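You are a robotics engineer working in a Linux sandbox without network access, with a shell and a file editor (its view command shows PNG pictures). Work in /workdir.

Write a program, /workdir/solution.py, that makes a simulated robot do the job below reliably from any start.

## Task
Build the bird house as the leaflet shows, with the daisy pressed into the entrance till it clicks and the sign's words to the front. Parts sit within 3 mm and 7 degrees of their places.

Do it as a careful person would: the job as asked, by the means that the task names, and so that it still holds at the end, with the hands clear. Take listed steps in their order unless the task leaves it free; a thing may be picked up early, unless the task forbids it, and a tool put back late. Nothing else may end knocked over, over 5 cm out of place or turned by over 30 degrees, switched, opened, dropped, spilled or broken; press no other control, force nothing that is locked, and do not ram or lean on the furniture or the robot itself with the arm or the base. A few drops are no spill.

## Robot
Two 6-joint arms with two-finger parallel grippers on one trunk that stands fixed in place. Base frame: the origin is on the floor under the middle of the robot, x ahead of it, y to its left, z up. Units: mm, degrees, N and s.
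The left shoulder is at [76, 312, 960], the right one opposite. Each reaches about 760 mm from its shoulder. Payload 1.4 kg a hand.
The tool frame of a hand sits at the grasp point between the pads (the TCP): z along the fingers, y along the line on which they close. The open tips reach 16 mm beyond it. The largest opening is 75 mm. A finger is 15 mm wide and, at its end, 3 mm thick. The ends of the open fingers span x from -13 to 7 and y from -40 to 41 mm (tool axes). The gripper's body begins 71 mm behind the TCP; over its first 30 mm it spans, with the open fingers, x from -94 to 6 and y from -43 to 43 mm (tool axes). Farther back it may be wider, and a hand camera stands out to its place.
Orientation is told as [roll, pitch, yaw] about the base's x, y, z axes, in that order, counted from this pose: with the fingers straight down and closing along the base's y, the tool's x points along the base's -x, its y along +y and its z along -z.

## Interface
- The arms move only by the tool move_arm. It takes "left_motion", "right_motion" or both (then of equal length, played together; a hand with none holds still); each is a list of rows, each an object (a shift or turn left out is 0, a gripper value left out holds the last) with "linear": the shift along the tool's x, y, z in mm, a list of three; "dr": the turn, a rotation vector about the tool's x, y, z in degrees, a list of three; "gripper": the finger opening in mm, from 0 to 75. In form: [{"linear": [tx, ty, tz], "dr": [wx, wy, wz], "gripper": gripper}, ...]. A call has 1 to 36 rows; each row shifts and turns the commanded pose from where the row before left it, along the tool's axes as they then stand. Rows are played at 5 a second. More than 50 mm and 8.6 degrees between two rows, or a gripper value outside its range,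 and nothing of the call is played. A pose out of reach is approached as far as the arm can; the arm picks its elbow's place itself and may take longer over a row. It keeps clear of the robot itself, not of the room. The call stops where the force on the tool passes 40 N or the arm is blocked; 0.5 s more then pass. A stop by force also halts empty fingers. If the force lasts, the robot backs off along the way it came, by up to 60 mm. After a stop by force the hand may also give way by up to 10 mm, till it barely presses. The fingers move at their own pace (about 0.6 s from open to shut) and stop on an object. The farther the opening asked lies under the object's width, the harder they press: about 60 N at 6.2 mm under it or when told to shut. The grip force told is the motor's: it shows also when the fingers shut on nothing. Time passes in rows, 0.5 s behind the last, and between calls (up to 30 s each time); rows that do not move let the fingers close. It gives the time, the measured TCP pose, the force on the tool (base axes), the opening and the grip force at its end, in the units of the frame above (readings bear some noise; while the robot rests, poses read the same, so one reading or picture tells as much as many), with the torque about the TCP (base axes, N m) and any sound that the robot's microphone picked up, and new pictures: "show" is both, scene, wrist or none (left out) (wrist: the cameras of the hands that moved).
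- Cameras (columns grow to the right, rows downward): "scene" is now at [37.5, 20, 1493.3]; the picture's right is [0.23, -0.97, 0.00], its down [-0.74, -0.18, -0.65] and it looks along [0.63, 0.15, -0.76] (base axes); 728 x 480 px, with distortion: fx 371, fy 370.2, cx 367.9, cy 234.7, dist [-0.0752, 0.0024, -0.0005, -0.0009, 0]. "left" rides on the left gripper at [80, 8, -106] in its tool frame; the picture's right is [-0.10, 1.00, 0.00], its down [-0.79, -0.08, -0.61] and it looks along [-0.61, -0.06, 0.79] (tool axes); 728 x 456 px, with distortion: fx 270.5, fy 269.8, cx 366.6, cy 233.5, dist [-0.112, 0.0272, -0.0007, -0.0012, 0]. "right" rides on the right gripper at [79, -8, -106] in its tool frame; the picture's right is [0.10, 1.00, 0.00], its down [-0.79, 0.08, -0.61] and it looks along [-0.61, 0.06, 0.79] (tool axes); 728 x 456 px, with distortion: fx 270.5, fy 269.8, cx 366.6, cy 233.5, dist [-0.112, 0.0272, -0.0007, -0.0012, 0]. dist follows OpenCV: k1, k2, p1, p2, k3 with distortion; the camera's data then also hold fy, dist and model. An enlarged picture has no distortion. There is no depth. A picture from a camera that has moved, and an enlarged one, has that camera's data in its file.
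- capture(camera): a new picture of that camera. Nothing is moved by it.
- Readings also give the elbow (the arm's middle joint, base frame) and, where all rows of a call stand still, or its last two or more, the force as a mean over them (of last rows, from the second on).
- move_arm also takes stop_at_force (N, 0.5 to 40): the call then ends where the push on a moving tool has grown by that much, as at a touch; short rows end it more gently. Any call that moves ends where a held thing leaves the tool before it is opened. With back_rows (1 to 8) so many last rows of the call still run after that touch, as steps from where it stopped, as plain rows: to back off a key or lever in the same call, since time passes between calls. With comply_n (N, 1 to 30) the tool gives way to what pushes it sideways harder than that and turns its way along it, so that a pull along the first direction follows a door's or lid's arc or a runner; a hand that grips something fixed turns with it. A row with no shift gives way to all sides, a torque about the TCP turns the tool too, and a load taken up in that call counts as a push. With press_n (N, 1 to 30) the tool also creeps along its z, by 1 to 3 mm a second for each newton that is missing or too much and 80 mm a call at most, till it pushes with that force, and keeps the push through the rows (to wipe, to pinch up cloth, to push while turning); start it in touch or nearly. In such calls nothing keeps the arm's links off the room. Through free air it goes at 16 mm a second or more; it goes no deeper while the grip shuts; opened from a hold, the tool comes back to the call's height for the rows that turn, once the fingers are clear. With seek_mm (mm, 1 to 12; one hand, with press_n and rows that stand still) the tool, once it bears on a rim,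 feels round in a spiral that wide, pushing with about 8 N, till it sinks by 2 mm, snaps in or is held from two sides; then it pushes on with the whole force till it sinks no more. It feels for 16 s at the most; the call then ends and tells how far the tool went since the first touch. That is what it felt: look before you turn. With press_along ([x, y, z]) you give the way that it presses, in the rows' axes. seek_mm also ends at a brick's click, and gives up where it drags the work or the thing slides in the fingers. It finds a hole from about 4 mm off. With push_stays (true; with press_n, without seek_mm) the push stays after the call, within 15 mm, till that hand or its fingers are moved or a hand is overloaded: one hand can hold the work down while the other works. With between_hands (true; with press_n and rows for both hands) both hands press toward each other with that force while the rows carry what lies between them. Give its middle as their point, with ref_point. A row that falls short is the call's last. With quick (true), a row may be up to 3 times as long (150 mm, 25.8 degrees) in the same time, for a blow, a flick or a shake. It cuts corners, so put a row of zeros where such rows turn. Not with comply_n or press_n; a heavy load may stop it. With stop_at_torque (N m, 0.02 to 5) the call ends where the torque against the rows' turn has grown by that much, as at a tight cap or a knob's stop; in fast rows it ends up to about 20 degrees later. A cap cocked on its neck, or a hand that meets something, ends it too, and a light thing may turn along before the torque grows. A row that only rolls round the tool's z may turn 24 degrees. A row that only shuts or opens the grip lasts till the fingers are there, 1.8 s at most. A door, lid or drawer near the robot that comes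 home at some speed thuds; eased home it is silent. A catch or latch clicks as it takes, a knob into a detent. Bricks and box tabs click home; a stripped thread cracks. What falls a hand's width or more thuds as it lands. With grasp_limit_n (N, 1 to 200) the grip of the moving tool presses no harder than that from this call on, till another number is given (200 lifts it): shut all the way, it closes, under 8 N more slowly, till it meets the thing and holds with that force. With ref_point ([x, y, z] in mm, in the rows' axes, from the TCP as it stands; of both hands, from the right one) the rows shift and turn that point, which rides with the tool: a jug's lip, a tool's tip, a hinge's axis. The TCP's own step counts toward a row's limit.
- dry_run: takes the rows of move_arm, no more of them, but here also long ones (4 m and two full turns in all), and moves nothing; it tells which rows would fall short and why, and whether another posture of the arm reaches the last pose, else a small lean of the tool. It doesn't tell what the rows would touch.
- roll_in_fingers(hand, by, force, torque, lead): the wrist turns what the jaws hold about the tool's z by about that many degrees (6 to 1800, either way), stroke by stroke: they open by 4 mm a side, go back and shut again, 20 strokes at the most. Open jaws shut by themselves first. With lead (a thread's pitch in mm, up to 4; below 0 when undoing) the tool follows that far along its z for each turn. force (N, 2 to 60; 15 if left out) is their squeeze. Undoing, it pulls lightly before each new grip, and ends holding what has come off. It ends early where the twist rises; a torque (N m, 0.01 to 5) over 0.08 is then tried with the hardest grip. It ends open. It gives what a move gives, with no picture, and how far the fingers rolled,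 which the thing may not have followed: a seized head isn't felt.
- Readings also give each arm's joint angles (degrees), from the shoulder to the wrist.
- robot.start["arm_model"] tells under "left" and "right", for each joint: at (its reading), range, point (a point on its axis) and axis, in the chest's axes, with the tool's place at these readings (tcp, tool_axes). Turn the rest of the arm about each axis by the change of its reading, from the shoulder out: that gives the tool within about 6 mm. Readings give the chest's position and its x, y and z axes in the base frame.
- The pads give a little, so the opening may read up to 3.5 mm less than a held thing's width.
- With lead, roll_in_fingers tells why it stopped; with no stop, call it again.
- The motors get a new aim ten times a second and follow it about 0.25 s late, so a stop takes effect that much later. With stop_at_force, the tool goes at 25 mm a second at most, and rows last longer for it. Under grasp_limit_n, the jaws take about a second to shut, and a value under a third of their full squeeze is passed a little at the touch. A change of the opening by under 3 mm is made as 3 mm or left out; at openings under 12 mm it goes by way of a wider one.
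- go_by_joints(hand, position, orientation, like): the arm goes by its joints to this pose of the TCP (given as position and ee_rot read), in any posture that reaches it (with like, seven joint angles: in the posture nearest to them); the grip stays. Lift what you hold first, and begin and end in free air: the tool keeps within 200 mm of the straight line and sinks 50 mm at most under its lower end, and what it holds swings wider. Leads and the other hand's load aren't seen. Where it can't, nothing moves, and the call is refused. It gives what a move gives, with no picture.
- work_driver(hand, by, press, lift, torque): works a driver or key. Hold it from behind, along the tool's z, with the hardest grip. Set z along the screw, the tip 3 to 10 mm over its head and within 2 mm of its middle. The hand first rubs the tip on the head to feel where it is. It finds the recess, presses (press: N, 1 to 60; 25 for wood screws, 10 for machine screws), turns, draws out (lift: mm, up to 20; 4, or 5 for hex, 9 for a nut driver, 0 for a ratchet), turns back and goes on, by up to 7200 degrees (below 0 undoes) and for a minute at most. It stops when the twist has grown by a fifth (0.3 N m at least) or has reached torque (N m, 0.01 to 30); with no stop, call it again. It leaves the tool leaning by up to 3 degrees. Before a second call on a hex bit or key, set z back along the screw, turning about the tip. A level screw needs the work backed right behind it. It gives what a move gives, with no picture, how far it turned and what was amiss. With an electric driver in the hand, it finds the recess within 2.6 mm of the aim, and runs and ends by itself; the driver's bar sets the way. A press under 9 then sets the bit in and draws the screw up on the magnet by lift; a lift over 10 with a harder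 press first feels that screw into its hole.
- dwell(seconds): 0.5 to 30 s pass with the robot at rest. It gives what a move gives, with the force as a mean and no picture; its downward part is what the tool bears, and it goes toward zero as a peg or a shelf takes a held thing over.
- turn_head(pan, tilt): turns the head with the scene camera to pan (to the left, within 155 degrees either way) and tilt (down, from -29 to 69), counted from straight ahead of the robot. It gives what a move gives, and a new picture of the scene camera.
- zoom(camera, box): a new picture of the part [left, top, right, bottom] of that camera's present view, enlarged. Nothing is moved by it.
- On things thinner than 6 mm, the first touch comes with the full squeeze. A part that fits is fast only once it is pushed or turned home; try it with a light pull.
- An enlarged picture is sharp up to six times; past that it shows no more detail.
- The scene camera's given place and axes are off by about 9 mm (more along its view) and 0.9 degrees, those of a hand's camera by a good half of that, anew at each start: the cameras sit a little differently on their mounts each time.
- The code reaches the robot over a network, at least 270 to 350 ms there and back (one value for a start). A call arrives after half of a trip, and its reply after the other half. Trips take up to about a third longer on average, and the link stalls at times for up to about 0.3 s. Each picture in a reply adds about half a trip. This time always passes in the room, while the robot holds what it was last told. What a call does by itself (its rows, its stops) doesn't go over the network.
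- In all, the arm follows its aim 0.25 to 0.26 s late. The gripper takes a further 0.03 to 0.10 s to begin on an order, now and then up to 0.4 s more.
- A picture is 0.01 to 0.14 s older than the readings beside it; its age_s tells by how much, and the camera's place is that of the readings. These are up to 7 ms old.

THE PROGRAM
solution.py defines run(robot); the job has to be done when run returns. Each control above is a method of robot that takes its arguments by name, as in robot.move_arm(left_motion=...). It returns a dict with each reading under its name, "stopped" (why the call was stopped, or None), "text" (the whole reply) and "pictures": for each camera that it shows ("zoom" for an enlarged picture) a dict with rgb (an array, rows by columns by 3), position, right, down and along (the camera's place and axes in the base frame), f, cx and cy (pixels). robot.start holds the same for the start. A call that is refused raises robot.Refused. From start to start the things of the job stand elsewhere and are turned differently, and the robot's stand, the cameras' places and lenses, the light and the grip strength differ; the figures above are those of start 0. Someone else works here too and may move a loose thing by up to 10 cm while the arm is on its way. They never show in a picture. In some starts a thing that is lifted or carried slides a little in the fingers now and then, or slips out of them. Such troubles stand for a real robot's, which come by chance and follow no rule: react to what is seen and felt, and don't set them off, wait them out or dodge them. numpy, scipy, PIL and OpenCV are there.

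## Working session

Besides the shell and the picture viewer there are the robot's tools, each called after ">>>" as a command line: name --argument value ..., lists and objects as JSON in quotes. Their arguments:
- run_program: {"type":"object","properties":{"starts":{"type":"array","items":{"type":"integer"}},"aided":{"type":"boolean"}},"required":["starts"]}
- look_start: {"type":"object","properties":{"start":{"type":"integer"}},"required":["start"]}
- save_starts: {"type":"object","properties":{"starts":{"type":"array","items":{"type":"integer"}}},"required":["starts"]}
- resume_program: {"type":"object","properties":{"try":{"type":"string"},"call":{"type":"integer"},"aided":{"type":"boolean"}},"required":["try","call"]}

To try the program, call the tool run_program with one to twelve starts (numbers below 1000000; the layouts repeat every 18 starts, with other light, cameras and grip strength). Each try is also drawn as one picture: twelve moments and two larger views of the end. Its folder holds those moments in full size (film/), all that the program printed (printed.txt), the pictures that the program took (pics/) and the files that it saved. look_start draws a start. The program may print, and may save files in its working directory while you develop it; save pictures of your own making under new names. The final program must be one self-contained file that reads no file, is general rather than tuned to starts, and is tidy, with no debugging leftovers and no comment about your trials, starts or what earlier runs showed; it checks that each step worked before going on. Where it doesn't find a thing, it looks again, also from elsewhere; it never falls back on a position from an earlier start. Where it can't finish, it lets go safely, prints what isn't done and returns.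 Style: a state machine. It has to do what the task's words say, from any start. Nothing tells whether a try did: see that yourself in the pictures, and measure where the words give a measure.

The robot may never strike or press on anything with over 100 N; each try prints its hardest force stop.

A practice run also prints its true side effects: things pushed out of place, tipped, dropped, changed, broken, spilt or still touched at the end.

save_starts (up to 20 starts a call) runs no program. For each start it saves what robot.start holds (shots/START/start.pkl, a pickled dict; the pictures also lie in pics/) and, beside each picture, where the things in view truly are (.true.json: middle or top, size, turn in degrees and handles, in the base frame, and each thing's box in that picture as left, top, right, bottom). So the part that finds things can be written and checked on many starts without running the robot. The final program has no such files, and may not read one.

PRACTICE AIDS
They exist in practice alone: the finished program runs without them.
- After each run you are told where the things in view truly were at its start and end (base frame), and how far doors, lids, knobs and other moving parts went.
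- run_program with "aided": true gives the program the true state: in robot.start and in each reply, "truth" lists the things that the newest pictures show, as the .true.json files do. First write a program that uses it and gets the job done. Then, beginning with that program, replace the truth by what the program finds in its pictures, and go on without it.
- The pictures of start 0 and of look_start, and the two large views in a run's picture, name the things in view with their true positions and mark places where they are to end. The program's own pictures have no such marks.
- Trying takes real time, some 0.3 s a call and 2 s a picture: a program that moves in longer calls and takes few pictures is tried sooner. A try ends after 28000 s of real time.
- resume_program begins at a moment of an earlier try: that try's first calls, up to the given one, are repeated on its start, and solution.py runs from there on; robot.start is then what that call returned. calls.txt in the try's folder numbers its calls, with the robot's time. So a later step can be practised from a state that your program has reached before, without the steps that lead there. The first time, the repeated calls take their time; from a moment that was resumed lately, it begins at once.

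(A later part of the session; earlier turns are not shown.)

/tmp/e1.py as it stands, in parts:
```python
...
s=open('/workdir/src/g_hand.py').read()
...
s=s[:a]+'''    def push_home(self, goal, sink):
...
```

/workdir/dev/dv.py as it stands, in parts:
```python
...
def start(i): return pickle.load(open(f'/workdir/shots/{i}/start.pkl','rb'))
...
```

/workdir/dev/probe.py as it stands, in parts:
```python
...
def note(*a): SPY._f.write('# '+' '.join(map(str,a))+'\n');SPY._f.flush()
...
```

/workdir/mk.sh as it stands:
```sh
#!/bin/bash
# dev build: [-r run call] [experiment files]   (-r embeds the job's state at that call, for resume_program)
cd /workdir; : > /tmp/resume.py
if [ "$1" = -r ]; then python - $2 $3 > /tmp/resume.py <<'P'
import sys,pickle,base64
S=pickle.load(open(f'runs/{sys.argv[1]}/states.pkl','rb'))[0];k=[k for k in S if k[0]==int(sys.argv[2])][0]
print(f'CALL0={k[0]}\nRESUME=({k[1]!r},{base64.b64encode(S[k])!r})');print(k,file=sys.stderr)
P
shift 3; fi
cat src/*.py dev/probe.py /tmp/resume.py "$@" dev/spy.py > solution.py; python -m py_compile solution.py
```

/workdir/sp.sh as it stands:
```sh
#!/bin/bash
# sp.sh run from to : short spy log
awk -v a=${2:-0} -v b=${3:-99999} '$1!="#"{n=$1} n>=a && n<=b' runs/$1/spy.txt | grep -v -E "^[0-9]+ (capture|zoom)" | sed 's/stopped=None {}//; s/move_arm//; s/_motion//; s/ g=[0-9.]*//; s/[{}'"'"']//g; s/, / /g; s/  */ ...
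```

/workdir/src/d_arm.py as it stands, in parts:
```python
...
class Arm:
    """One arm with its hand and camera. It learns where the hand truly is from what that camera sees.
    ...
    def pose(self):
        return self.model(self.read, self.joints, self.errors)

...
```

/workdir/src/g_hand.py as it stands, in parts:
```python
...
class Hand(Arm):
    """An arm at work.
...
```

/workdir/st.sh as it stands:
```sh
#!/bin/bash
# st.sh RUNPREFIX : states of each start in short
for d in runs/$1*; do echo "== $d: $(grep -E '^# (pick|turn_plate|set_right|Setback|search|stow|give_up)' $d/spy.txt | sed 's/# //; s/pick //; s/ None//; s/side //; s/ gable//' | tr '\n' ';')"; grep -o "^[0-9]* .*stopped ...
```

>>> run_program --starts '[112,113,114,115,120,122,123,124,125,117,118,126]'

```text
start 112: the program ran to its end; ended at 1492 s after 783 calls; force stops 0; side effects: none; picture: runs/034_start112/film.png
truly, at the start (base frame, mm): lawn plate middle [410.0, 16.0, 758.0], turned -88.0 degrees; corner post middle [288.0, 426.0, 812.0], turned -93.0 degrees; corner post middle [285.0, 356.0, 812.0], turned -93.0 degrees; corner post middle [282.0, 287.0, 812.0], turned -93.0 degrees; corner post middle [278.0, 217.0, 812.0], turned -93.0 degrees; side wall middle [376.0, 382.0, 806.0], turned -93.0 degrees; side wall middle [370.0, 252.0, 806.0], turned -93.0 degrees; plain gable middle [486.0, 377.0, 833.0], turned -93.0 degrees; entrance gable middle [480.0, 247.0, 833.0], turned -93.0 degrees; pitched roof middle [486.0, -233.0, 802.0], turned -91.0 degrees; picket fence middle [297.0, -188.0, 782.0], turned -91.0 degrees; picket fence middle [295.0, -288.0, 782.0], turned -91.0 degrees; garden sign middle [373.0, -370.0, 800.0], turned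 -91.0 degrees; wooden bird middle [538.0, -393.0, 778.0], turned -162.0 degrees; daisy ring middle [354.0, -225.0, 768.0], turned -152.0 degrees; roof board middle [405.0, -276.0, 759.0], turned -91.0 degrees
truly, at the end (base frame, mm): lawn plate middle [438.0, 35.0, 758.0], turned -89.0 degrees; corner post middle [420.0, -8.0, 811.0], turned -179.0 degrees; corner post middle [418.0, 77.0, 811.0], turned 4.0 degrees; entrance gable middle [419.0, 34.0, 843.0], turned -89.0 degrees; pitched roof middle [460.0, 35.0, 900.0], turned -88.0 degrees; picket fence middle [370.0, 93.0, 780.0], turned -88.0 degrees; picket fence middle [372.0, -26.0, 780.0], turned -89.0 degrees; garden sign middle [391.0, 107.0, 798.0], turned -89.0 degrees; wooden bird middle [460.0, 36.0, 957.0], turned -88.0 degrees; daisy ring middle [414.0, 34.0, 850.0], turned 91.0 degrees; art brush middle [240.0, -590.0, 755.0], turned -90.0 degrees; gel swatch tile middle [340.0, -500.0, 751.0], turned -90.0 degrees; gel swatch tile middle [340.0, -590.0, 751.0], turned -90.0 degrees; gel pot lid middle [350.0, -730.0, 783.0], turned -90.0 degrees; thirty second key middle [507.0, -559.0, 849.0], slid to -0.0 (shut 0.0, open 2.0); sixty second key middle [507.0, -589.0, 849.0], slid to -0.0 (shut 0.0, open 2.0)
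truly, parts that move: thirty second key slides from 0 (shut) to 2 (open) mm: -0 at the start, -0 to -0 on the way, -0 at the end; sixty second key slides from 0 (shut) to 2 (open) mm: -0 at the start, -0 to -0 on the way, -0 at the end
The bird house is built.
cpu 133.070843699 calls 783 t 1490.0

start 113: the program ran to its end; ended at 1230 s after 653 calls; force stops 0; side effects: none; picture: runs/034_start113/film.png
truly, at the start (base frame, mm): lawn plate middle [438.0, 105.0, 758.0], turned -94.0 degrees; corner post middle [337.0, 483.0, 812.0], turned -88.0 degrees; corner post middle [339.0, 413.0, 812.0], turned -88.0 degrees; corner post middle [341.0, 343.0, 812.0], turned -88.0 degrees; corner post middle [343.0, 273.0, 812.0], turned -88.0 degrees; side wall middle [428.0, 446.0, 806.0], turned -88.0 degrees; side wall middle [432.0, 316.0, 806.0], turned -88.0 degrees; plain gable middle [538.0, 449.0, 833.0], turned -88.0 degrees; entrance gable middle [542.0, 319.0, 833.0], turned -88.0 degrees; pitched roof middle [516.0, -145.0, 802.0], turned -90.0 degrees; picket fence middle [326.0, -105.0, 782.0], turned -90.0 degrees; picket fence middle [326.0, -205.0, 782.0], turned -90.0 degrees; garden sign middle [406.0, -285.0, 800.0], turned -90.0 degrees; wooden bird middle [521.0, -288.0, 779.0], turned -90.0 degrees; daisy ring middle [412.0, -183.0, 768.0], turned -94.0 degrees; roof board middle [436.0, -190.0, 759.0], turned -90.0 degrees
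truly, at the end (base frame, mm): lawn plate middle [419.0, 68.0, 758.0], turned -90.0 degrees; corner post middle [399.0, 26.0, 811.0], turned -90.0 degrees; corner post middle [483.0, 110.0, 811.0], turned -91.0 degrees; corner post middle [400.0, 111.0, 811.0], turned -89.0 degrees; plain gable middle [483.0, 68.0, 843.0], turned -90.0 degrees; entrance gable middle [399.0, 68.0, 843.0], turned -90.0 degrees; pitched roof middle [442.0, 68.0, 900.0], turned -90.0 degrees; picket fence middle [352.0, 129.0, 780.0], turned -90.0 degrees; picket fence middle [351.0, 8.0, 780.0], turned -90.0 degrees; garden sign middle [373.0, 141.0, 798.0], turned -91.0 degrees; wooden bird middle [442.0, 69.0, 957.0], turned -90.0 degrees; daisy ring middle [394.0, 68.0, 850.0], turned 89.0 degrees; art brush middle [290.0, -490.0, 755.0], turned -90.0 degrees; gel pot lid middle [400.0, -630.0, 783.0], turned -90.0 degrees; gel swatch tile middle [390.0, -490.0, 751.0], turned -90.0 degrees; gel pot middle [400.0, -630.0, 768.0], turned -90.0 degrees
truly, parts that move: thirty second key slides from 0 (shut) to 2 (open) mm: -0 at the start, -0 to -0 on the way, -0 at the end; sixty second key slides from 0 (shut) to 2 (open) mm: -0 at the start, -0 to -0 on the way, -0 at the end
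The bird house is built.
cpu 94.884530071 calls 653 t 1227.3

start 114: the program ran to its end; ended at 1529 s after 820 calls; force stops 0; side effects: none; picture: runs/034_start114/film.png
truly, at the start (base frame, mm): lawn plate middle [396.0, -26.0, 758.0], turned 15.0 degrees; corner post middle [233.0, 387.0, 812.0], turned -86.0 degrees; corner post middle [238.0, 317.0, 812.0], turned -86.0 degrees; corner post middle [243.0, 247.0, 812.0], turned -86.0 degrees; corner post middle [248.0, 177.0, 812.0], turned -86.0 degrees; side wall middle [326.0, 353.0, 806.0], turned -86.0 degrees; side wall middle [335.0, 223.0, 806.0], turned -86.0 degrees; plain gable middle [436.0, 361.0, 833.0], turned -86.0 degrees; entrance gable middle [445.0, 231.0, 833.0], turned -86.0 degrees; pitched roof middle [442.0, -221.0, 799.0], turned -4.0 degrees; picket fence middle [235.0, -210.0, 782.0], turned -90.0 degrees; picket fence middle [235.0, -310.0, 782.0], turned -90.0 degrees; garden sign middle [315.0, -390.0, 800.0], turned -90.0 degrees; wooden bird middle [430.0, -394.0, 779.0], turned -90.0 degrees; daisy ring middle [199.0, -391.0, 768.0], turned 156.0 degrees; roof board middle [345.0, -295.0, 759.0], turned -90.0 degrees
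truly, at the end (base frame, mm): lawn plate middle [435.0, 30.0, 758.0], turned -89.0 degrees; corner post middle [416.0, -12.0, 811.0], turned 179.0 degrees; corner post middle [414.0, 72.0, 811.0], turned -177.0 degrees; entrance gable middle [415.0, 29.0, 843.0], turned -89.0 degrees; pitched roof middle [456.0, 31.0, 900.0], turned -88.0 degrees; picket fence middle [366.0, 89.0, 780.0], turned -89.0 degrees; picket fence middle [368.0, -31.0, 780.0], turned 91.0 degrees; garden sign middle [388.0, 102.0, 798.0], turned -90.0 degrees; wooden bird middle [456.0, 32.0, 957.0], turned -88.0 degrees; daisy ring middle [409.0, 29.0, 850.0], turned -88.0 degrees; art brush middle [190.0, -590.0, 755.0], turned -90.0 degrees; gel swatch tile middle [290.0, -500.0, 751.0], turned -90.0 degrees; gel swatch tile middle [290.0, -590.0, 751.0], turned -90.0 degrees; thirty second key middle [457.0, -559.0, 849.0], slid to -0.0 (shut 0.0, open 2.0); sixty second key middle [457.0, -589.0, 849.0], slid to -0.0 (shut 0.0, open 2.0); gel pot lid middle [300.0, -730.0, 783.0], turned -90.0 degrees
truly, parts that move: thirty second key slides from 0 (shut) to 2 (open) mm: -0 at the start, -0 to -0 on the way, -0 at the end; sixty second key slides from 0 (shut) to 2 (open) mm: -0 at the start, -0 to -0 on the way, -0 at the end
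Setback: the plate or board is not where it was.
   at call 522
The bird house is built.
cpu 142.202088376 calls 820 t 1527.0

start 115: the program ran to its end; ended at 1424 s after 766 calls; force stops 0; side effects: none; picture: runs/034_start115/film.png
truly, at the start (base frame, mm): lawn plate middle [478.0, -51.0, 758.0], turned -11.0 degrees; corner post middle [381.0, 350.0, 812.0], turned -89.0 degrees; corner post middle [382.0, 280.0, 812.0], turned -89.0 degrees; corner post middle [383.0, 210.0, 812.0], turned -89.0 degrees; corner post middle [384.0, 140.0, 812.0], turned -89.0 degrees; side wall middle [472.0, 311.0, 806.0], turned -89.0 degrees; side wall middle [473.0, 181.0, 806.0], turned -89.0 degrees; plain gable middle [582.0, 312.0, 833.0], turned -89.0 degrees; entrance gable middle [583.0, 182.0, 833.0], turned -89.0 degrees; pitched roof middle [575.0, -300.0, 802.0], turned -90.0 degrees; picket fence middle [385.0, -260.0, 782.0], turned -90.0 degrees; picket fence middle [385.0, -360.0, 782.0], turned -90.0 degrees; garden sign middle [465.0, -440.0, 800.0], turned -90.0 degrees; wooden bird middle [650.0, -454.0, 772.0], turned 34.0 degrees; daisy ring middle [350.0, -466.0, 768.0], turned -155.0 degrees; wall board middle [492.0, 246.0, 763.0], turned -89.0 degrees
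truly, at the end (base frame, mm): lawn plate middle [432.0, -24.0, 758.0], turned -90.0 degrees; corner post middle [412.0, -66.0, 811.0], turned -91.0 degrees; corner post middle [497.0, 17.0, 811.0], turned 179.0 degrees; corner post middle [496.0, -67.0, 811.0], turned -90.0 degrees; corner post middle [413.0, 18.0, 811.0], turned -178.0 degrees; side wall middle [455.0, 18.0, 816.0], turned 180.0 degrees; side wall middle [455.0, -66.0, 816.0], turned -180.0 degrees; plain gable middle [497.0, -25.0, 843.0], turned -91.0 degrees; entrance gable middle [413.0, -23.0, 843.0], turned -90.0 degrees; pitched roof middle [454.0, -24.0, 900.0], turned -91.0 degrees; picket fence middle [365.0, 37.0, 780.0], turned -91.0 degrees; picket fence middle [364.0, -83.0, 780.0], turned -91.0 degrees; garden sign middle [387.0, 49.0, 798.0], turned -91.0 degrees; wooden bird middle [454.0, -23.0, 957.0], turned -92.0 degrees; daisy ring middle [407.0, -23.0, 850.0], turned -91.0 degrees; art brush middle [340.0, -640.0, 755.0], turned -90.0 degrees
truly, parts that move: thirty second key slides from 0 (shut) to 2 (open) mm: -0 at the start, -0 to -0 on the way, -0 at the end
The bird house is built.
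cpu 174.588561755 calls 766 t 1422.3

start 120: the program ran to its end; ended at 1609 s after 813 calls; force stops 0; side effects: none; picture: runs/034_start120/film.png
truly, at the start (base frame, mm): lawn plate middle [350.0, 42.0, 758.0], turned -82.0 degrees; corner post middle [223.0, 446.0, 812.0], turned -88.0 degrees; corner post middle [226.0, 376.0, 812.0], turned -88.0 degrees; corner post middle [228.0, 306.0, 812.0], turned -88.0 degrees; corner post middle [231.0, 236.0, 812.0], turned -88.0 degrees; side wall middle [315.0, 409.0, 806.0], turned -88.0 degrees; side wall middle [319.0, 279.0, 806.0], turned -88.0 degrees; plain gable middle [425.0, 413.0, 833.0], turned -88.0 degrees; entrance gable middle [429.0, 283.0, 833.0], turned -88.0 degrees; pitched roof middle [418.0, -203.0, 802.0], turned -89.0 degrees; picket fence middle [227.0, -168.0, 782.0], turned -89.0 degrees; picket fence middle [230.0, -268.0, 782.0], turned -89.0 degrees; garden sign middle [312.0, -346.0, 800.0], turned -89.0 degrees; wooden bird middle [468.0, -333.0, 778.0], turned -167.0 degrees; daisy ring middle [260.0, -373.0, 768.0], turned -1.0 degrees; roof board middle [339.0, -250.0, 759.0], turned -89.0 degrees
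truly, at the end (base frame, mm): lawn plate middle [414.0, 25.0, 758.0], turned -88.0 degrees; corner post middle [395.0, -18.0, 811.0], turned -179.0 degrees; corner post middle [392.0, 66.0, 811.0], turned -86.0 degrees; entrance gable middle [394.0, 24.0, 843.0], turned -89.0 degrees; pitched roof middle [436.0, 26.0, 900.0], turned -88.0 degrees; picket fence middle [344.0, 82.0, 780.0], turned -89.0 degrees; picket fence middle [347.0, -37.0, 780.0], turned -88.0 degrees; garden sign middle [366.0, 96.0, 798.0], turned -89.0 degrees; wooden bird middle [436.0, 27.0, 957.0], turned -88.0 degrees; daisy ring middle [389.0, 24.0, 850.0], turned 91.0 degrees; art brush middle [190.0, -540.0, 755.0], turned -90.0 degrees; gel swatch tile middle [290.0, -540.0, 751.0], turned -90.0 degrees; gel swatch tile middle [290.0, -450.0, 751.0], turned -90.0 degrees; gel pot lid middle [300.0, -680.0, 783.0], turned -90.0 degrees; thirty second key middle [457.0, -509.0, 849.0], slid to -0.0 (shut 0.0, open 2.0); sixty second key middle [457.0, -539.0, 849.0], slid to -0.0 (shut 0.0, open 2.0)
truly, parts that move: thirty second key slides from 0 (shut) to 2 (open) mm: -0 at the start, -0 to -0 on the way, -0 at the end; sixty second key slides from 0 (shut) to 2 (open) mm: -0 at the start, -0 to -0 on the way, -0 at the end
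The bird house is built.
cpu 145.622621321 calls 813 t 1607.0

start 122: the program ran to its end; ended at 1303 s after 699 calls; force stops 0; side effects: none; picture: runs/034_start122/film.png
truly, at the start (base frame, mm): lawn plate middle [472.0, 0.0, 758.0], turned -171.0 degrees; corner post middle [380.0, 410.0, 812.0], turned -91.0 degrees; corner post middle [379.0, 340.0, 812.0], turned -91.0 degrees; corner post middle [379.0, 270.0, 812.0], turned -91.0 degrees; corner post middle [378.0, 200.0, 812.0], turned -91.0 degrees; side wall middle [469.0, 369.0, 806.0], turned -91.0 degrees; side wall middle [468.0, 239.0, 806.0], turned -91.0 degrees; plain gable middle [579.0, 368.0, 833.0], turned -91.0 degrees; entrance gable middle [578.0, 238.0, 833.0], turned -91.0 degrees; pitched roof middle [575.0, -250.0, 802.0], turned -90.0 degrees; picket fence middle [385.0, -210.0, 782.0], turned -90.0 degrees; picket fence middle [385.0, -310.0, 782.0], turned -90.0 degrees; garden sign middle [465.0, -390.0, 800.0], turned -90.0 degrees; daisy ring middle [380.0, -409.0, 768.0], turned 0.0 degrees; roof board middle [495.0, -295.0, 759.0], turned -90.0 degrees; wall board middle [489.0, 304.0, 763.0], turned -91.0 degrees
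truly, at the end (base frame, mm): lawn plate middle [425.0, 30.0, 758.0], turned -88.0 degrees; corner post middle [403.0, 71.0, 811.0], turned -85.0 degrees; corner post middle [487.0, 74.0, 811.0], turned -88.0 degrees; corner post middle [491.0, -10.0, 811.0], turned -177.0 degrees; corner post middle [407.0, -13.0, 811.0], turned -90.0 degrees; side wall middle [446.0, 73.0, 816.0], turned -178.0 degrees; side wall middle [449.0, -12.0, 816.0], turned -178.0 degrees; plain gable middle [489.0, 32.0, 843.0], turned -88.0 degrees; entrance gable middle [406.0, 29.0, 843.0], turned -87.0 degrees; pitched roof middle [448.0, 31.0, 900.0], turned -88.0 degrees; picket fence middle [355.0, 87.0, 780.0], turned -87.0 degrees; picket fence middle [360.0, -33.0, 780.0], turned -87.0 degrees; garden sign middle [376.0, 100.0, 798.0], turned -88.0 degrees; wooden bird middle [448.0, 32.0, 957.0], turned -88.0 degrees; daisy ring middle [401.0, 29.0, 850.0], turned 93.0 degrees; art brush middle [340.0, -590.0, 755.0], turned -90.0 degrees
truly, parts that move: thirty second key slides from 0 (shut) to 2 (open) mm: -0 at the start, -0 to -0 on the way, -0 at the end
The bird house is built.
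cpu 150.189068902 calls 699 t 1300.5

start 123: the program ran to its end; ended at 1603 s after 839 calls; force stops 0; side effects: none; picture: runs/034_start123/film.png
truly, at the start (base frame, mm): lawn plate middle [369.0, 77.0, 758.0], turned 71.0 degrees; corner post middle [285.0, 460.0, 812.0], turned -90.0 degrees; corner post middle [285.0, 390.0, 812.0], turned -90.0 degrees; corner post middle [285.0, 320.0, 812.0], turned -90.0 degrees; corner post middle [285.0, 250.0, 812.0], turned -90.0 degrees; side wall middle [375.0, 420.0, 806.0], turned -90.0 degrees; side wall middle [375.0, 290.0, 806.0], turned -90.0 degrees; plain gable middle [485.0, 420.0, 833.0], turned -90.0 degrees; entrance gable middle [485.0, 290.0, 833.0], turned -90.0 degrees; pitched roof middle [494.0, -174.0, 802.0], turned -89.0 degrees; picket fence middle [304.0, -137.0, 782.0], turned -89.0 degrees; picket fence middle [306.0, -237.0, 782.0], turned -89.0 degrees; garden sign middle [387.0, -316.0, 800.0], turned -89.0 degrees; wooden bird middle [506.0, -348.0, 778.0], turned -14.0 degrees; daisy ring middle [371.0, -95.0, 768.0], turned -90.0 degrees; roof board middle [415.0, -220.0, 759.0], turned -89.0 degrees
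truly, at the end (base frame, mm): lawn plate middle [434.0, 47.0, 758.0], turned -90.0 degrees; corner post middle [414.0, 89.0, 811.0], turned -177.0 degrees; corner post middle [415.0, 5.0, 811.0], turned -180.0 degrees; entrance gable middle [415.0, 47.0, 843.0], turned -90.0 degrees; pitched roof middle [457.0, 47.0, 900.0], turned -89.0 degrees; picket fence middle [366.0, 107.0, 780.0], turned -90.0 degrees; picket fence middle [366.0, -13.0, 780.0], turned -90.0 degrees; garden sign middle [388.0, 121.0, 798.0], turned -90.0 degrees; wooden bird middle [456.0, 48.0, 957.0], turned -90.0 degrees; daisy ring middle [410.0, 47.0, 850.0], turned 90.0 degrees; art brush middle [240.0, -540.0, 755.0], turned -90.0 degrees; gel swatch tile middle [340.0, -540.0, 751.0], turned -90.0 degrees; gel swatch tile middle [340.0, -450.0, 751.0], turned -90.0 degrees; gel pot lid middle [350.0, -680.0, 783.0], turned -90.0 degrees; gel pot middle [350.0, -680.0, 768.0], turned -90.0 degrees; thirty second key middle [507.0, -509.0, 849.0], slid to -0.0 (shut 0.0, open 2.0)
truly, parts that move: thirty second key slides from 0 (shut) to 2 (open) mm: -0 at the start, -0 to -0 on the way, -0 at the end; sixty second key slides from 0 (shut) to 2 (open) mm: -0 at the start, -0 to -0 on the way, -0 at the end
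The bird house is built.
cpu 150.180029346 calls 839 t 1600.2

start 124: the program ran to its end; ended at 1499 s after 744 calls; force stops 0; side effects: none; picture: runs/034_start124/film.png
truly, at the start (base frame, mm): lawn plate middle [418.0, -63.0, 758.0], turned 5.0 degrees; corner post middle [289.0, 336.0, 812.0], turned -93.0 degrees; corner post middle [286.0, 266.0, 812.0], turned -93.0 degrees; corner post middle [282.0, 196.0, 812.0], turned -93.0 degrees; corner post middle [279.0, 126.0, 812.0], turned -93.0 degrees; side wall middle [377.0, 292.0, 806.0], turned -93.0 degrees; side wall middle [371.0, 162.0, 806.0], turned -93.0 degrees; plain gable middle [487.0, 286.0, 833.0], turned -93.0 degrees; entrance gable middle [481.0, 156.0, 833.0], turned -93.0 degrees; pitched roof middle [462.0, -291.0, 802.0], turned -94.0 degrees; picket fence middle [275.0, -239.0, 782.0], turned -94.0 degrees; picket fence middle [268.0, -339.0, 782.0], turned -94.0 degrees; garden sign middle [343.0, -424.0, 800.0], turned -94.0 degrees; wooden bird middle [521.0, -451.0, 778.0], turned -134.0 degrees; daisy ring middle [326.0, -338.0, 768.0], turned -20.0 degrees; roof board middle [379.0, -331.0, 759.0], turned -94.0 degrees
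truly, at the end (base frame, mm): lawn plate middle [434.0, -33.0, 758.0], turned -90.0 degrees; corner post middle [414.0, -76.0, 811.0], turned -180.0 degrees; corner post middle [498.0, 9.0, 811.0], turned -1.0 degrees; corner post middle [413.0, 9.0, 811.0], turned -178.0 degrees; plain gable middle [497.0, -33.0, 843.0], turned -90.0 degrees; entrance gable middle [414.0, -34.0, 843.0], turned -89.0 degrees; pitched roof middle [454.0, -34.0, 900.0], turned -89.0 degrees; picket fence middle [365.0, 27.0, 780.0], turned -89.0 degrees; picket fence middle [366.0, -93.0, 780.0], turned 90.0 degrees; garden sign middle [388.0, 40.0, 798.0], turned -90.0 degrees; wooden bird middle [454.0, -32.0, 957.0], turned -90.0 degrees; daisy ring middle [408.0, -34.0, 850.0], turned -89.0 degrees; art brush middle [240.0, -640.0, 755.0], turned -90.0 degrees; gel swatch tile middle [340.0, -550.0, 751.0], turned -90.0 degrees; gel swatch tile middle [340.0, -640.0, 751.0], turned -90.0 degrees; blue t-shirt middle [321.0, 743.0, 782.0], its own corners (two of the hem, then the upper outer ends) [[325.0, 664.0, 751.0], [317.0, 736.0, 751.0], [419.0, 792.0, 751.0], [244.0, 688.0, 751.0]], the middle of its top edge [343.0, 827.0, 755.0], 21% lying open
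truly, parts that move: thirty second key slides from 0 (shut) to 2 (open) mm: -0 at the start, -0 to -0 on the way, -0 at the end; sixty second key slides from 0 (shut) to 2 (open) mm: -0 at the start, -0 to -0 on the way, -0 at the end
The bird house is built.
cpu 142.476505883 calls 744 t 1496.8

start 125: the program ran to its end; ended at 1298 s after 682 calls; force stops 0; side effects: none; picture: runs/034_start125/film.png
truly, at the start (base frame, mm): lawn plate middle [375.0, 7.0, 758.0], turned -99.0 degrees; corner post middle [277.0, 422.0, 812.0], turned -90.0 degrees; corner post middle [277.0, 352.0, 812.0], turned -90.0 degrees; corner post middle [278.0, 282.0, 812.0], turned -90.0 degrees; corner post middle [278.0, 212.0, 812.0], turned -90.0 degrees; side wall middle [367.0, 383.0, 806.0], turned -90.0 degrees; side wall middle [368.0, 253.0, 806.0], turned -90.0 degrees; plain gable middle [477.0, 384.0, 833.0], turned -90.0 degrees; entrance gable middle [478.0, 254.0, 833.0], turned -90.0 degrees; pitched roof middle [475.0, -231.0, 802.0], turned -84.0 degrees; picket fence middle [282.0, -210.0, 782.0], turned -84.0 degrees; picket fence middle [292.0, -310.0, 782.0], turned -84.0 degrees; garden sign middle [379.0, -382.0, 800.0], turned -84.0 degrees; wooden bird middle [514.0, -388.0, 778.0], turned -173.0 degrees; daisy ring middle [359.0, -200.0, 768.0], turned -170.0 degrees; roof board middle [399.0, -284.0, 759.0], turned -84.0 degrees
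truly, at the end (base frame, mm): lawn plate middle [434.0, 30.0, 758.0], turned -90.0 degrees; corner post middle [415.0, -12.0, 811.0], turned 178.0 degrees; corner post middle [498.0, 72.0, 811.0], turned -180.0 degrees; corner post middle [499.0, -12.0, 811.0], turned 0.0 degrees; corner post middle [414.0, 72.0, 811.0], turned 2.0 degrees; side wall middle [457.0, 72.0, 816.0], turned 180.0 degrees; side wall middle [457.0, -12.0, 816.0], turned -180.0 degrees; plain gable middle [498.0, 30.0, 843.0], turned -90.0 degrees; entrance gable middle [414.0, 30.0, 843.0], turned -90.0 degrees; pitched roof middle [455.0, 30.0, 900.0], turned -91.0 degrees; picket fence middle [366.0, 90.0, 780.0], turned -89.0 degrees; picket fence middle [367.0, -31.0, 780.0], turned 90.0 degrees; garden sign middle [388.0, 103.0, 798.0], turned -89.0 degrees; wooden bird middle [455.0, 32.0, 957.0], turned -91.0 degrees; daisy ring middle [409.0, 30.0, 850.0], turned 90.0 degrees; art brush middle [240.0, -590.0, 755.0], turned -90.0 degrees
truly, parts that move: thirty second key slides from 0 (shut) to 2 (open) mm: -0 at the start, -0 to -0 on the way, -0 at the end
The bird house is built.
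cpu 130.025616874 calls 682 t 1296.3

start 117: the program ran to its end; ended at 1245 s after 677 calls; force stops 0; side effects: none; picture: runs/034_start117/film.png
truly, at the start (base frame, mm): lawn plate middle [477.0, -12.0, 758.0], turned 6.0 degrees; corner post middle [381.0, 370.0, 812.0], turned -84.0 degrees; corner post middle [388.0, 300.0, 812.0], turned -84.0 degrees; corner post middle [395.0, 230.0, 812.0], turned -84.0 degrees; corner post middle [402.0, 161.0, 812.0], turned -84.0 degrees; side wall middle [475.0, 339.0, 806.0], turned -84.0 degrees; side wall middle [488.0, 209.0, 806.0], turned -84.0 degrees; plain gable middle [584.0, 350.0, 833.0], turned -84.0 degrees; entrance gable middle [597.0, 220.0, 833.0], turned -84.0 degrees; pitched roof middle [559.0, -237.0, 802.0], turned -88.0 degrees; picket fence middle [368.0, -202.0, 782.0], turned -88.0 degrees; picket fence middle [370.0, -302.0, 782.0], turned -88.0 degrees; garden sign middle [452.0, -380.0, 800.0], turned -88.0 degrees; wooden bird middle [605.0, -391.0, 778.0], turned -162.0 degrees; daisy ring middle [426.0, -289.0, 768.0], turned -77.0 degrees; roof board middle [480.0, -284.0, 759.0], turned -88.0 degrees
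truly, at the end (base frame, mm): lawn plate middle [431.0, 22.0, 758.0], turned -91.0 degrees; corner post middle [410.0, -20.0, 811.0], turned -91.0 degrees; corner post middle [496.0, 63.0, 811.0], turned -91.0 degrees; corner post middle [494.0, -21.0, 811.0], turned -92.0 degrees; corner post middle [411.0, 65.0, 811.0], turned 91.0 degrees; side wall middle [454.0, 64.0, 816.0], turned 179.0 degrees; side wall middle [452.0, -20.0, 816.0], turned 179.0 degrees; plain gable middle [495.0, 22.0, 843.0], turned -91.0 degrees; entrance gable middle [411.0, 22.0, 843.0], turned -91.0 degrees; pitched roof middle [453.0, 22.0, 900.0], turned -90.0 degrees; picket fence middle [364.0, 84.0, 780.0], turned -91.0 degrees; picket fence middle [361.0, -37.0, 780.0], turned -91.0 degrees; garden sign middle [386.0, 96.0, 798.0], turned -91.0 degrees; wooden bird middle [452.0, 24.0, 957.0], turned -89.0 degrees; daisy ring middle [406.0, 22.0, 850.0], turned -61.0 degrees; art brush middle [340.0, -590.0, 755.0], turned -90.0 degrees
truly, parts that move: thirty second key slides from 0 (shut) to 2 (open) mm: -0 at the start, -0 to -0 on the way, -0 at the end
Setback: the roof has slipped from the fingers.
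   at call 603
The bird house is built.
cpu 109.802926861 calls 677 t 1242.4

start 118: the program ran to its end; ended at 1292 s after 667 calls; force stops 0; side effects: none; picture: runs/034_start118/film.png
truly, at the start (base frame, mm): lawn plate middle [501.0, 76.0, 758.0], turned -93.0 degrees; corner post middle [386.0, 466.0, 812.0], turned -95.0 degrees; corner post middle [380.0, 396.0, 812.0], turned -95.0 degrees; corner post middle [375.0, 327.0, 812.0], turned -95.0 degrees; corner post middle [369.0, 257.0, 812.0], turned -95.0 degrees; side wall middle [473.0, 419.0, 806.0], turned -95.0 degrees; side wall middle [462.0, 289.0, 806.0], turned -95.0 degrees; plain gable middle [582.0, 410.0, 833.0], turned -95.0 degrees; entrance gable middle [572.0, 281.0, 833.0], turned -95.0 degrees; pitched roof middle [584.0, -189.0, 802.0], turned -88.0 degrees; picket fence middle [393.0, -155.0, 782.0], turned -88.0 degrees; picket fence middle [396.0, -255.0, 782.0], turned -88.0 degrees; garden sign middle [478.0, -332.0, 800.0], turned -88.0 degrees; wooden bird middle [624.0, -337.0, 778.0], turned -149.0 degrees; daisy ring middle [473.0, -212.0, 768.0], turned -177.0 degrees; art brush middle [340.0, -540.0, 755.0], turned -90.0 degrees
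truly, at the end (base frame, mm): lawn plate middle [427.0, 33.0, 758.0], turned -93.0 degrees; corner post middle [405.0, -9.0, 811.0], turned -93.0 degrees; corner post middle [493.0, 72.0, 811.0], turned -92.0 degrees; corner post middle [489.0, -12.0, 811.0], turned -92.0 degrees; corner post middle [409.0, 76.0, 811.0], turned -90.0 degrees; side wall middle [451.0, 74.0, 816.0], turned 177.0 degrees; side wall middle [447.0, -10.0, 816.0], turned 178.0 degrees; plain gable middle [491.0, 30.0, 843.0], turned -93.0 degrees; entrance gable middle [407.0, 34.0, 843.0], turned -93.0 degrees; pitched roof middle [450.0, 32.0, 900.0], turned -93.0 degrees; picket fence middle [362.0, 96.0, 780.0], turned -93.0 degrees; picket fence middle [356.0, -24.0, 780.0], turned -93.0 degrees; garden sign middle [385.0, 108.0, 798.0], turned -94.0 degrees; wooden bird middle [450.0, 34.0, 957.0], turned -93.0 degrees; daisy ring middle [402.0, 34.0, 850.0], turned 87.0 degrees; art brush middle [340.0, -540.0, 755.0], turned -90.0 degrees
truly, parts that move: thirty second key slides from 0 (shut) to 2 (open) mm: -0 at the start, -0 to -0 on the way, -0 at the end
The bird house is built.
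cpu 123.347311574 calls 667 t 1289.4

start 126: the program ran to its end; ended at 1392 s after 745 calls; force stops 0; side effects: none; picture: runs/034_start126/film.png
truly, at the start (base frame, mm): lawn plate middle [487.0, 36.0, 758.0], turned -91.0 degrees; corner post middle [377.0, 444.0, 812.0], turned -96.0 degrees; corner post middle [370.0, 374.0, 812.0], turned -96.0 degrees; corner post middle [362.0, 304.0, 812.0], turned -96.0 degrees; corner post middle [355.0, 235.0, 812.0], turned -96.0 degrees; side wall middle [462.0, 395.0, 806.0], turned -96.0 degrees; side wall middle [449.0, 265.0, 806.0], turned -96.0 degrees; plain gable middle [572.0, 384.0, 833.0], turned -96.0 degrees; entrance gable middle [558.0, 254.0, 833.0], turned -96.0 degrees; pitched roof middle [573.0, -189.0, 802.0], turned -89.0 degrees; picket fence middle [382.0, -154.0, 782.0], turned -89.0 degrees; picket fence middle [385.0, -254.0, 782.0], turned -89.0 degrees; garden sign middle [467.0, -332.0, 800.0], turned -89.0 degrees; wooden bird middle [582.0, -333.0, 779.0], turned -89.0 degrees; daisy ring middle [467.0, -214.0, 768.0], turned -94.0 degrees; art brush middle [340.0, -540.0, 755.0], turned -90.0 degrees
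truly, at the end (base frame, mm): lawn plate middle [432.0, 30.0, 758.0], turned -89.0 degrees; corner post middle [412.0, -13.0, 811.0], turned -89.0 degrees; corner post middle [412.0, 72.0, 811.0], turned -88.0 degrees; entrance gable middle [412.0, 29.0, 843.0], turned -89.0 degrees; pitched roof middle [454.0, 30.0, 900.0], turned -89.0 degrees; picket fence middle [363.0, 89.0, 780.0], turned -89.0 degrees; picket fence middle [365.0, -31.0, 780.0], turned -89.0 degrees; garden sign middle [385.0, 103.0, 798.0], turned -89.0 degrees; wooden bird middle [454.0, 31.0, 957.0], turned -89.0 degrees; daisy ring middle [407.0, 29.0, 850.0], turned 90.0 degrees; art brush middle [340.0, -540.0, 755.0], turned -90.0 degrees; gel swatch tile middle [440.0, -540.0, 751.0], turned -90.0 degrees; gel swatch tile middle [440.0, -450.0, 751.0], turned -90.0 degrees; gel pot lid middle [450.0, -680.0, 783.0], turned -90.0 degrees; gel pot middle [450.0, -680.0, 768.0], turned -90.0 degrees; wall board middle [475.0, 328.0, 763.0], turned -96.0 degrees
truly, parts that move: thirty second key slides from 0 (shut) to 2 (open) mm: -0 at the start, -0 to -0 on the way, -0 at the end; sixty second key slides from 0 (shut) to 2 (open) mm: -0 at the start, -0 to -0 on the way, -0 at the end
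The bird house is built.
cpu 125.623443295 calls 745 t 1390.1
```

```bash
cd /workdir; ./st.sh 034 | cut -c1-700; ./sp.sh 034_start117 585 640 170
```

```text
== runs/034_start112: post 3 L20/20;turn_plate post;post 0 R20/50;post 1 L20/20;post 2 L20/30;wall 4 L71/40;wall 5 L71/35;plain 6 L71/40;entrance 7 L71/30;daisy 8 R30/-20;sign 9 R6/20;fence R5/40;fence 10 L64/40;fence 11 R5/30;roof 12 R14/30;set_right roof;bird 13 R14/40;
492:snap 
== runs/034_start113: post 3 L20/20;turn_plate post;post 0 L20/30;post 1 L20/20;post 2 L20/30;wall 4 L71/40;wall 5 L71/45;plain 6 L71/40;entrance 7 L71/30;daisy 8 R30/-20;sign 9 R48/50;fence 10 L64/40;fence 11 R5/40;roof 12 R14/40;bird 13 R53/40;
453:snap 
== runs/034_start114: post 3 L20/20;turn_plate post;post 0 R20/40;post 1 L20/20;post 2 L20/30;wall 4 L71/30;wall 5 L71/25;plain 6 L71/30;entrance 7 L71/30;daisy 8 R30/-20;sign 9 R6/20;Setback: the plate or board is not where it was.;sign 9 R6/30;fence R5/30;fence 10 R64/40;fence 11 R5/30;roof 12 R14/40;bird 13 R53/40;set_right bird;
473:snap 
== runs/034_start115: post 3 L20/30;turn_plate post;post 0 L20/40;post 1 L20/30;post 2 L20/30;wall 4 L71/45;wall 5 L71/40;plain 6 L71/40;entrance 7 L71/40;daisy 8 R30/-20;sign 9 R48/50;fence 10 R64/35;fence 11 R64/35;roof 12 R14/30;set_right roof;bird R14/40;bird 13 R53/30;set_right bird;
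485:snap 
== runs/034_start117: post 3 L20/30;turn_plate post;post 0 L20/30;post 1 L20/20;post 2 L20/30;wall 4 L71/40;wall 5 L71/40;plain 6 L71/40;entrance 7 L71/30;daisy 8 R30/-20;sign 9 R48/50;fence 10 R64/40;fence 11 R64/35;roof 12 R14/40;Setback: the roof has slipped from the fingers.;roof 12 R14/30;bird 13 R14/40;
603 stopped in row 4 (right hand): the held thing left the tool; the commanded pose is now the measured one 
472:snap 
== runs/034_start118: post 3 L20/30;turn_plate post;post 0 L20/30;post 1 L20/20;post 2 L20/30;wall 4 L71/40;wall 5 L71/40;plain 6 L71/40;entrance 7 L71/30;daisy 8 R30/-10;sign 9 R48/50;fence 10 R64/40;fence 11 R64/35;roof 12 R14/40;bird 13 R14/40;
463:snap 
== runs/034_start120: post 3 L20/20;turn_plate post;turn_plate post;turn_plate post;turn_plate post;turn_plate post;post 0 L20/20;post 1 L20/20;post 2 L20/20;wall 4 L71/25;wall 5 L71/20;plain 6 L71/30;entrance 7 L71/30;daisy 8 R30/-20;sign 9 R6/20;fence L5/10;fence 10 R64/40;fence 11 R5/-30;roof 12 R14/30;set_right roof;bird 13 R14/40;set_right bird;
542:snap 
== runs/034_start122: post 2 L20/20;turn_plate post;post 0 L20/30;post 1 L20/30;post 3 L20/20;wall 4 L71/35;wall 5 L71/30;plain 6 L71/40;entrance 7 L71/30;daisy 8 R30/-20;sign 9 R48/50;fence 10 R64/40;fence 11 R64/35;roof 12 R14/40;bird 13 R14/50;
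477:snap 
== runs/034_start123: post 2 L20/20;turn_plate post;turn_plate post;post 0 L20/20;post 1 L20/30;post 3 L20/30;wall 4 L71/40;wall 5 L71/35;plain 6 L71/40;entrance 7 L71/30;daisy 8 R30/-20;sign 9 R48/50;fence R5/40;fence 10 L64/40;fence 11 R5/40;roof 12 R14/40;set_right roof;bird R14/20;bird 13 R53/40;set_right bird;
514:snap 
== runs/034_start124: post 3 L20/20;turn_plate post;post 0 R20/30;post 1 L20/20;post 2 L20/30;wall 4 L71/40;wall 5 L71/35;plain 6 L71/40;entrance 7 L71/40;daisy 8 R30/-20;sign 9 R6/10;fence R5/30;fence 10 L64/40;fence 11 R5/30;roof 12 R14/30;set_right roof;bird 13 R53/30;
465:snap 
== runs/034_start125: post 3 L20/20;turn_plate post;post 0 L20/30;post 1 L20/20;post 2 L20/30;wall 4 L71/40;wall 5 L71/35;plain 6 L71/40;entrance 7 L71/30;daisy 8 R30/-10;sign 9 R48/50;fence R5/30;fence 10 R64/40;fence 11 R5/30;roof 12 R14/40;bird 13 R53/40;
449:snap 
== runs/034_start126: post 3 L20/20;turn_plate post;post 0 L20/30;post 1 L20/20;post 2 L20/30;wall 4 L71/40;wall 5 L71/35;plain 6 L71/40;entrance 7 L71/30;daisy 8 R30/-10;sign 9 R48/50;fence 10 R64/40;fence 11 R64/35;roof 12 R14/40;set_right roof;bird 13 R53/40;set_right bird;
498:snap 
585 right: 6 t=1068.7 p=[361.5 -36.2 795.0] r=[0.4 -35.1 -3.1] f=[-1.4 0.6 -1.0] gap=62.6 
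# push_home [-1.2 -1.8 -0.1 -0.5 0. -0.3]
# release fence 11 R64/35
586 right: 1 t=1070.0 p=[361.6 -36.0 795.0] r=[0.5 -35.1 -3.1] f=[-1.0 -0.7 -0.3] gap=71.8 
587 right: 8 t=1072.4 p=[348.9 -37.9 833.8] r=[0.2 -34.8 -2.8] f=[0.4 -0.1 -0.3] gap=71.8 
# check fence 11 R64/35
# seat (np.True_ array([-0.4 0.2 -0.2 -0.3 -0.1 -0.2]))
# survey fence 11 R64/35
590 right: 36 t=1081.9 p=[320.3 -460.2 971.4] r=[-5.7 -11.0 -39.1] f=[1.8 -0.7 -1.4] gap=71.8 
591 right: 13 t=1085.3 p=[195.3 -526.9 1022.3] r=[-0.4 -4.9 -54.9] f=[-1.0 3.7 -3.0] gap=71.8 
592 turn_head pan: 0 tilt: 52 t=1086.7 p=[195.4 -527.0 1022.6] r=[-0.4 -4.9 -54.9] f=[-0.4 0.0 0.5] gap=71.8 
# choose fence None
# plan_righting fence None
# pick roof 12 R14/40
595 right: 29 t=1095.8 p=[527.4 -241.8 880.8] r=[0.6 -39.0 -0.3] f=[0.5 0.0 0.2] gap=28.3 
598 right: 3 t=1098.4 p=[537.7 -240.5 862.3] r=[0.1 -38.9 0.0] f=[-1.0 -0.2 -0.2] gap=28.3 
599 right: 6 t=1100.4 p=[554.1 -237.4 841.2] r=[0.5 -39.2 -0.4] f=[-1.3 -0.2 0.3] gap=28.3 
600 right: 1 t=1101.4 p=[554.9 -236.2 841.4] r=[0.4 -39.2 0.0] f=[-2.1 -1.5 0.5] gap=28.3 
601 right: 1 t=1102.7 p=[554.9 -236.1 841.4] r=[0.4 -39.3 -0.1] f=[-1.6 -1.0 0.4] gap=13.3 
602 right: 6 t=1104.7 p=[550.9 -236.6 866.2] r=[0.4 -37.5 -0.1] f=[-0.7 -0.9 -2.2] gap=13.3 
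# steady roof 12 R14/40
# carry roof 12 R14/40
603 right: 23 t=1107.0 p=[542.1 -211.3 911.5] r=[0.7 -38.2 0.0] f=[-0.3 -0.5 0.4] gap=0.0 stopped=stopped in row 4 (right hand): the held thing left the tool; the command
# Setback: the roof has slipped from the fingers.
# recover roof 12 R14/40
# survey roof 12 R14/40
604 right: 31 t=1114.1 p=[194.7 -523.6 1017.7] r=[-0.1 -4.8 -55.3] f=[2.7 -2.5 1.8] gap=0.0 
605 turn_head pan: 0 tilt: 52 t=1115.4 p=[194.7 -523.8 1017.8] r=[-0.1 -4.9 -55.3] f=[0.0 -0.1 0.0] gap=0.0 
# choose roof None
# plan_righting roof None
# pick roof 12 R14/30
611 right: 29 t=1128.4 p=[490.6 -249.9 883.6] r=[0.6 -29.1 3.7] f=[1.9 0.1 1.2] gap=28.0 
614 right: 3 t=1131.1 p=[499.3 -247.5 864.9] r=[0.5 -28.8 3.6] f=[-0.4 -0.3 0.0] gap=28.0 
615 right: 6 t=1133.2 p=[513.4 -245.9 842.2] r=[0.5 -28.8 3.6] f=[-5.1 -0.8 0.8] gap=28.0 
616 right: 1 t=1134.4 p=[513.3 -247.1 842.8] r=[0.5 -28.8 3.6] f=[-1.8 -0.8 -0.4] gap=13.3 
617 right: 6 t=1136.4 p=[510.3 -248.1 868.4] r=[0.4 -27.7 3.6] f=[0.0 0.4 -1.9] gap=13.3 
# steady roof 12 R14/30
# carry roof 12 R14/30
618 right: 22 t=1141.9 p=[447.2 21.7 994.5] r=[-0.4 -30.4 -2.0] f=[-1.6 -1.4 -0.6] gap=13.3 
# mouth [[3.4 2.6 34.4] [2.0 2.6 33.7]] rot [-0.5 0.7 1. ] lag [ 1. -0.4 4.1]
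# insert roof 12 R14/30
621 right: 4 t=1146.3 p=[449.5 18.0 978.2] r=[-0.3 -29.6 -3.0] f=[0.3 0.1 -0.2] gap=13.3 
622 right: 4 t=1148.0 p=[449.8 18.0 965.9] r=[-0.5 -29.4 -2.9] f=[1.9 1.8 -0.1] gap=13.3 
# mouth [[-2.0 1.1 3.4] [-2.5 1.1 3.9]] rot [0.4 0.7 0.4] lag [-0.6 -0.2 -0.2]
625 right: 4 t=1156.6 p=[450.4 19.9 960.9] r=[0.7 -29.7 -4.0] f=[1.2 2.1 -0.7] gap=13.3 
# lead -2.6 -> [ 0.1 0.4 -1.2 0.1 -0.3 -0.2]
626 right: 2 t=1157.8 p=[450.4 19.9 956.5] r=[0.6 -29.6 -3.9] f=[1.5 1.3 -0.4] gap=13.3 
# lead -5.5 -> [ 0. 0.5 -5.7 0.2 -0.2 -0.1]
627 right: 2 t=1159.0 p=[450.5 19.9 950.2] r=[0.6 -29.6 -3.9] f=[1.4 2.5 -0.5] gap=13.3 
628 right: 2 t=1160.3 p=[450.4 19.6 945.4] r=[0.8 -29.7 -4.1] f=[3.2 2.8 0.6] gap=13.3 
629 right: 2 t=1161.5 p=[450.4 19.5 944.6] r=[0.7 -29.7 -4.0] f=[4.2 3.1 1.0] gap=13.3 
630 right: 1 t=1162.5 p=[449.7 19.5 946.1] r=[0.9 -29.8 -4.3] f=[6.1 5.6 0.2] gap=13.3 
631 right: 1 t=1163.5 p=[450.0 19.2 945.9] r=[0.9 -29.7 -4.3] f=[0.7 1.2 -0.8] gap=13.3 
632 right: 1 t=1164.5 p=[451.3 20.4 949.7] r=[1.0 -29.7 -4.2] f=[-1.5 -0.5 -0.9] gap=13.3 
633 right: 1 t=1165.6 p=[450.2 20.5 946.0] r=[0.6 -29.6 -3.6] f=[0.7 0.7 1.0] gap=13.3 
# push_home [ 0.5 0.8 1.4 0.2 -0.2 0.2]
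# release roof 12 R14/30
634 right: 1 t=1167.1 p=[450.5 20.2 946.0] r=[0.6 -29.6 -3.7] f=[-0.2 0.1 0.2] gap=22.4 
635 right: 8 t=1169.5 p=[429.7 21.0 982.7] r=[0.9 -29.7 -3.6] f=[-1.7 -2.0 -1.5] gap=22.4 
# check roof 12 R14/30
# seat (np.True_ array([ 0.5 -0.5 0.1 -0.2 0. 0.9]))
# survey roof 12 R14/30
638 right: 36 t=1179.5 p=[300.7 -494.5 1020.7] r=[-2.4 -9.5 -43.8] f=[0.9 -1.3 0.3] gap=22.4 
639 right: 9 t=1182.2 p=[198.1 -525.9 1021.0] r=[0.9 -5.8 -54.9] f=[2.4 -2.9 1.7] gap=22.4 
640 turn_head pan: 0 tilt: 52 t=1183.5 p=[197.9 -525.5 1020.8] r=[0.9 -5.7 -54.9] f=[0.0 0.3 -0.5] gap=22.4 
```

View /workdir/runs/034_start117/film.png

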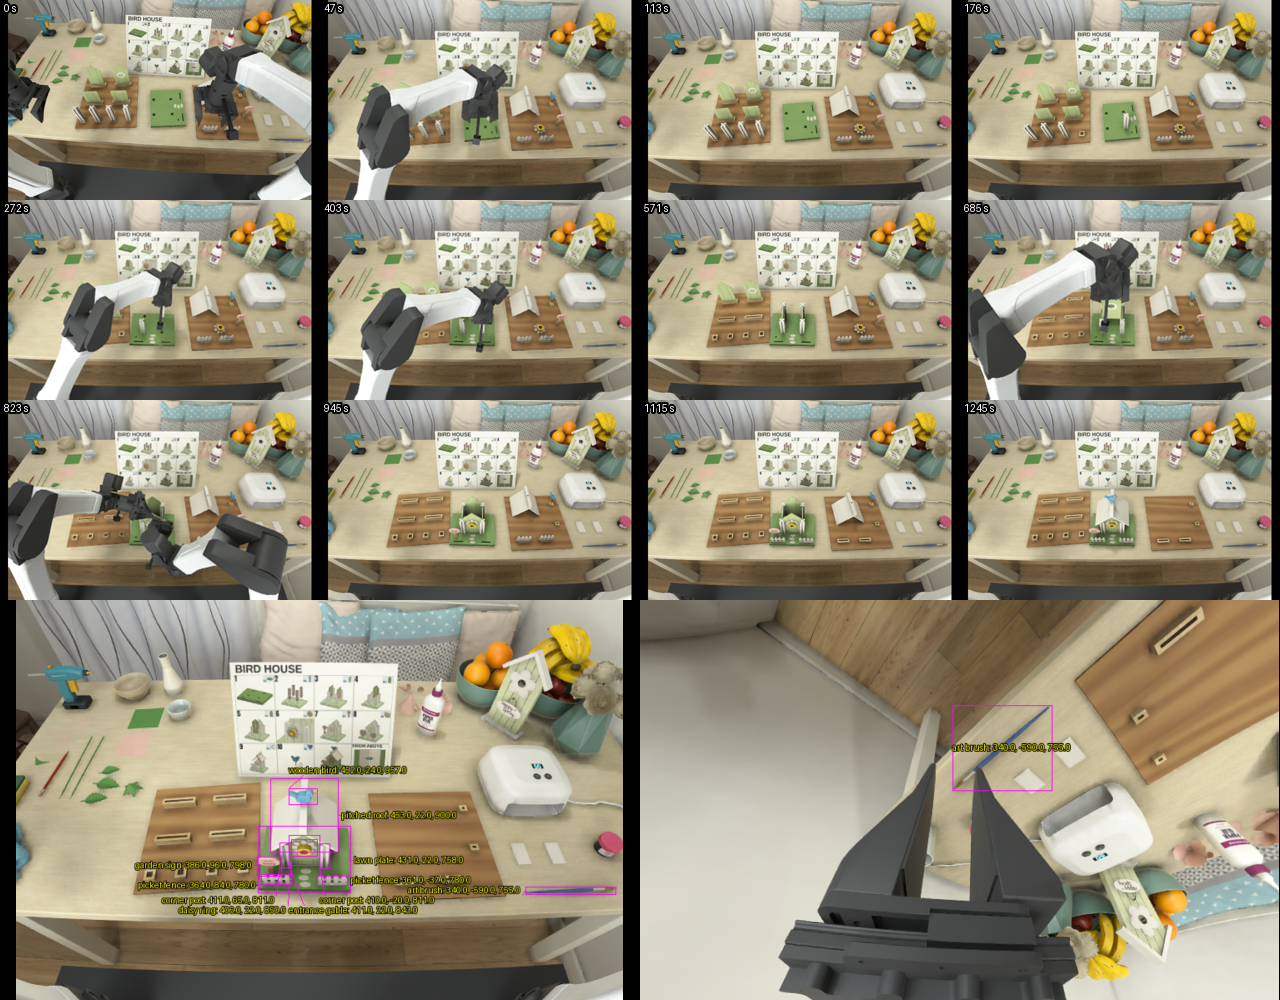

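```bash
cd /workdir && cat > dev/ex_drop.py <<'E'

# dev only: lets parts fall during a carry
import random
DROP={'armed':None,'done':set(),'rng':None,'steps':None}
DROP_STEPS=None
_carry=Hand.carry
def _carry_drop(s,plan):
    if DROP['rng'] is None:
        DROP['rng']=rng=random.Random(int(abs(sum(s.link.robot.start['left_joint angles'])*1000)+abs(s.link.robot.start['right_position'][0]*10)))
        DROP['steps']=set(DROP_STEPS or [rng.choice([0,1,2,3]),rng.choice([4,5,6,7]),rng.choice([8,9]),rng.choice([10,11,13])])
    step=plan.goal.step
    if step in DROP['steps'] and step not in DROP['done']:
        DROP['done'].add(step);DROP['armed']=DROP['rng'].choice([1,2,3,4,5,6,9])
    try: return _carry(s,plan)
    finally: DROP['armed']=None
Hand.carry=_carry_drop
_play2=Arm.play
def _play_drop(s,steps,*a,**k):
    n,DROP['armed']=DROP['armed'],None
    if n is None: return _play2(s,steps,*a,**k)
    _play2(s,steps[:n],*a,**k);note('DROP',s.part.kind.name,n,'at',(s.pose@s.hold)[:3,3].round())
    _play2(s,[s.aim]*2,min(75,s.gap+14));_play2(s,[s.aim],0);s.aim=s.read
    return False
Arm.play=_play_drop
PATIENCE=14
E
sed -i 's/(pick|turn_plate|set_right|Setback|search|stow|give_up)/(pick|turn_plate|set_right|Setback|search|stow|give_up|DROP)/' st.sh; ./mk.sh dev/ex_drop.py; cp -r src bak/src_034
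```

```text
(no output)
```

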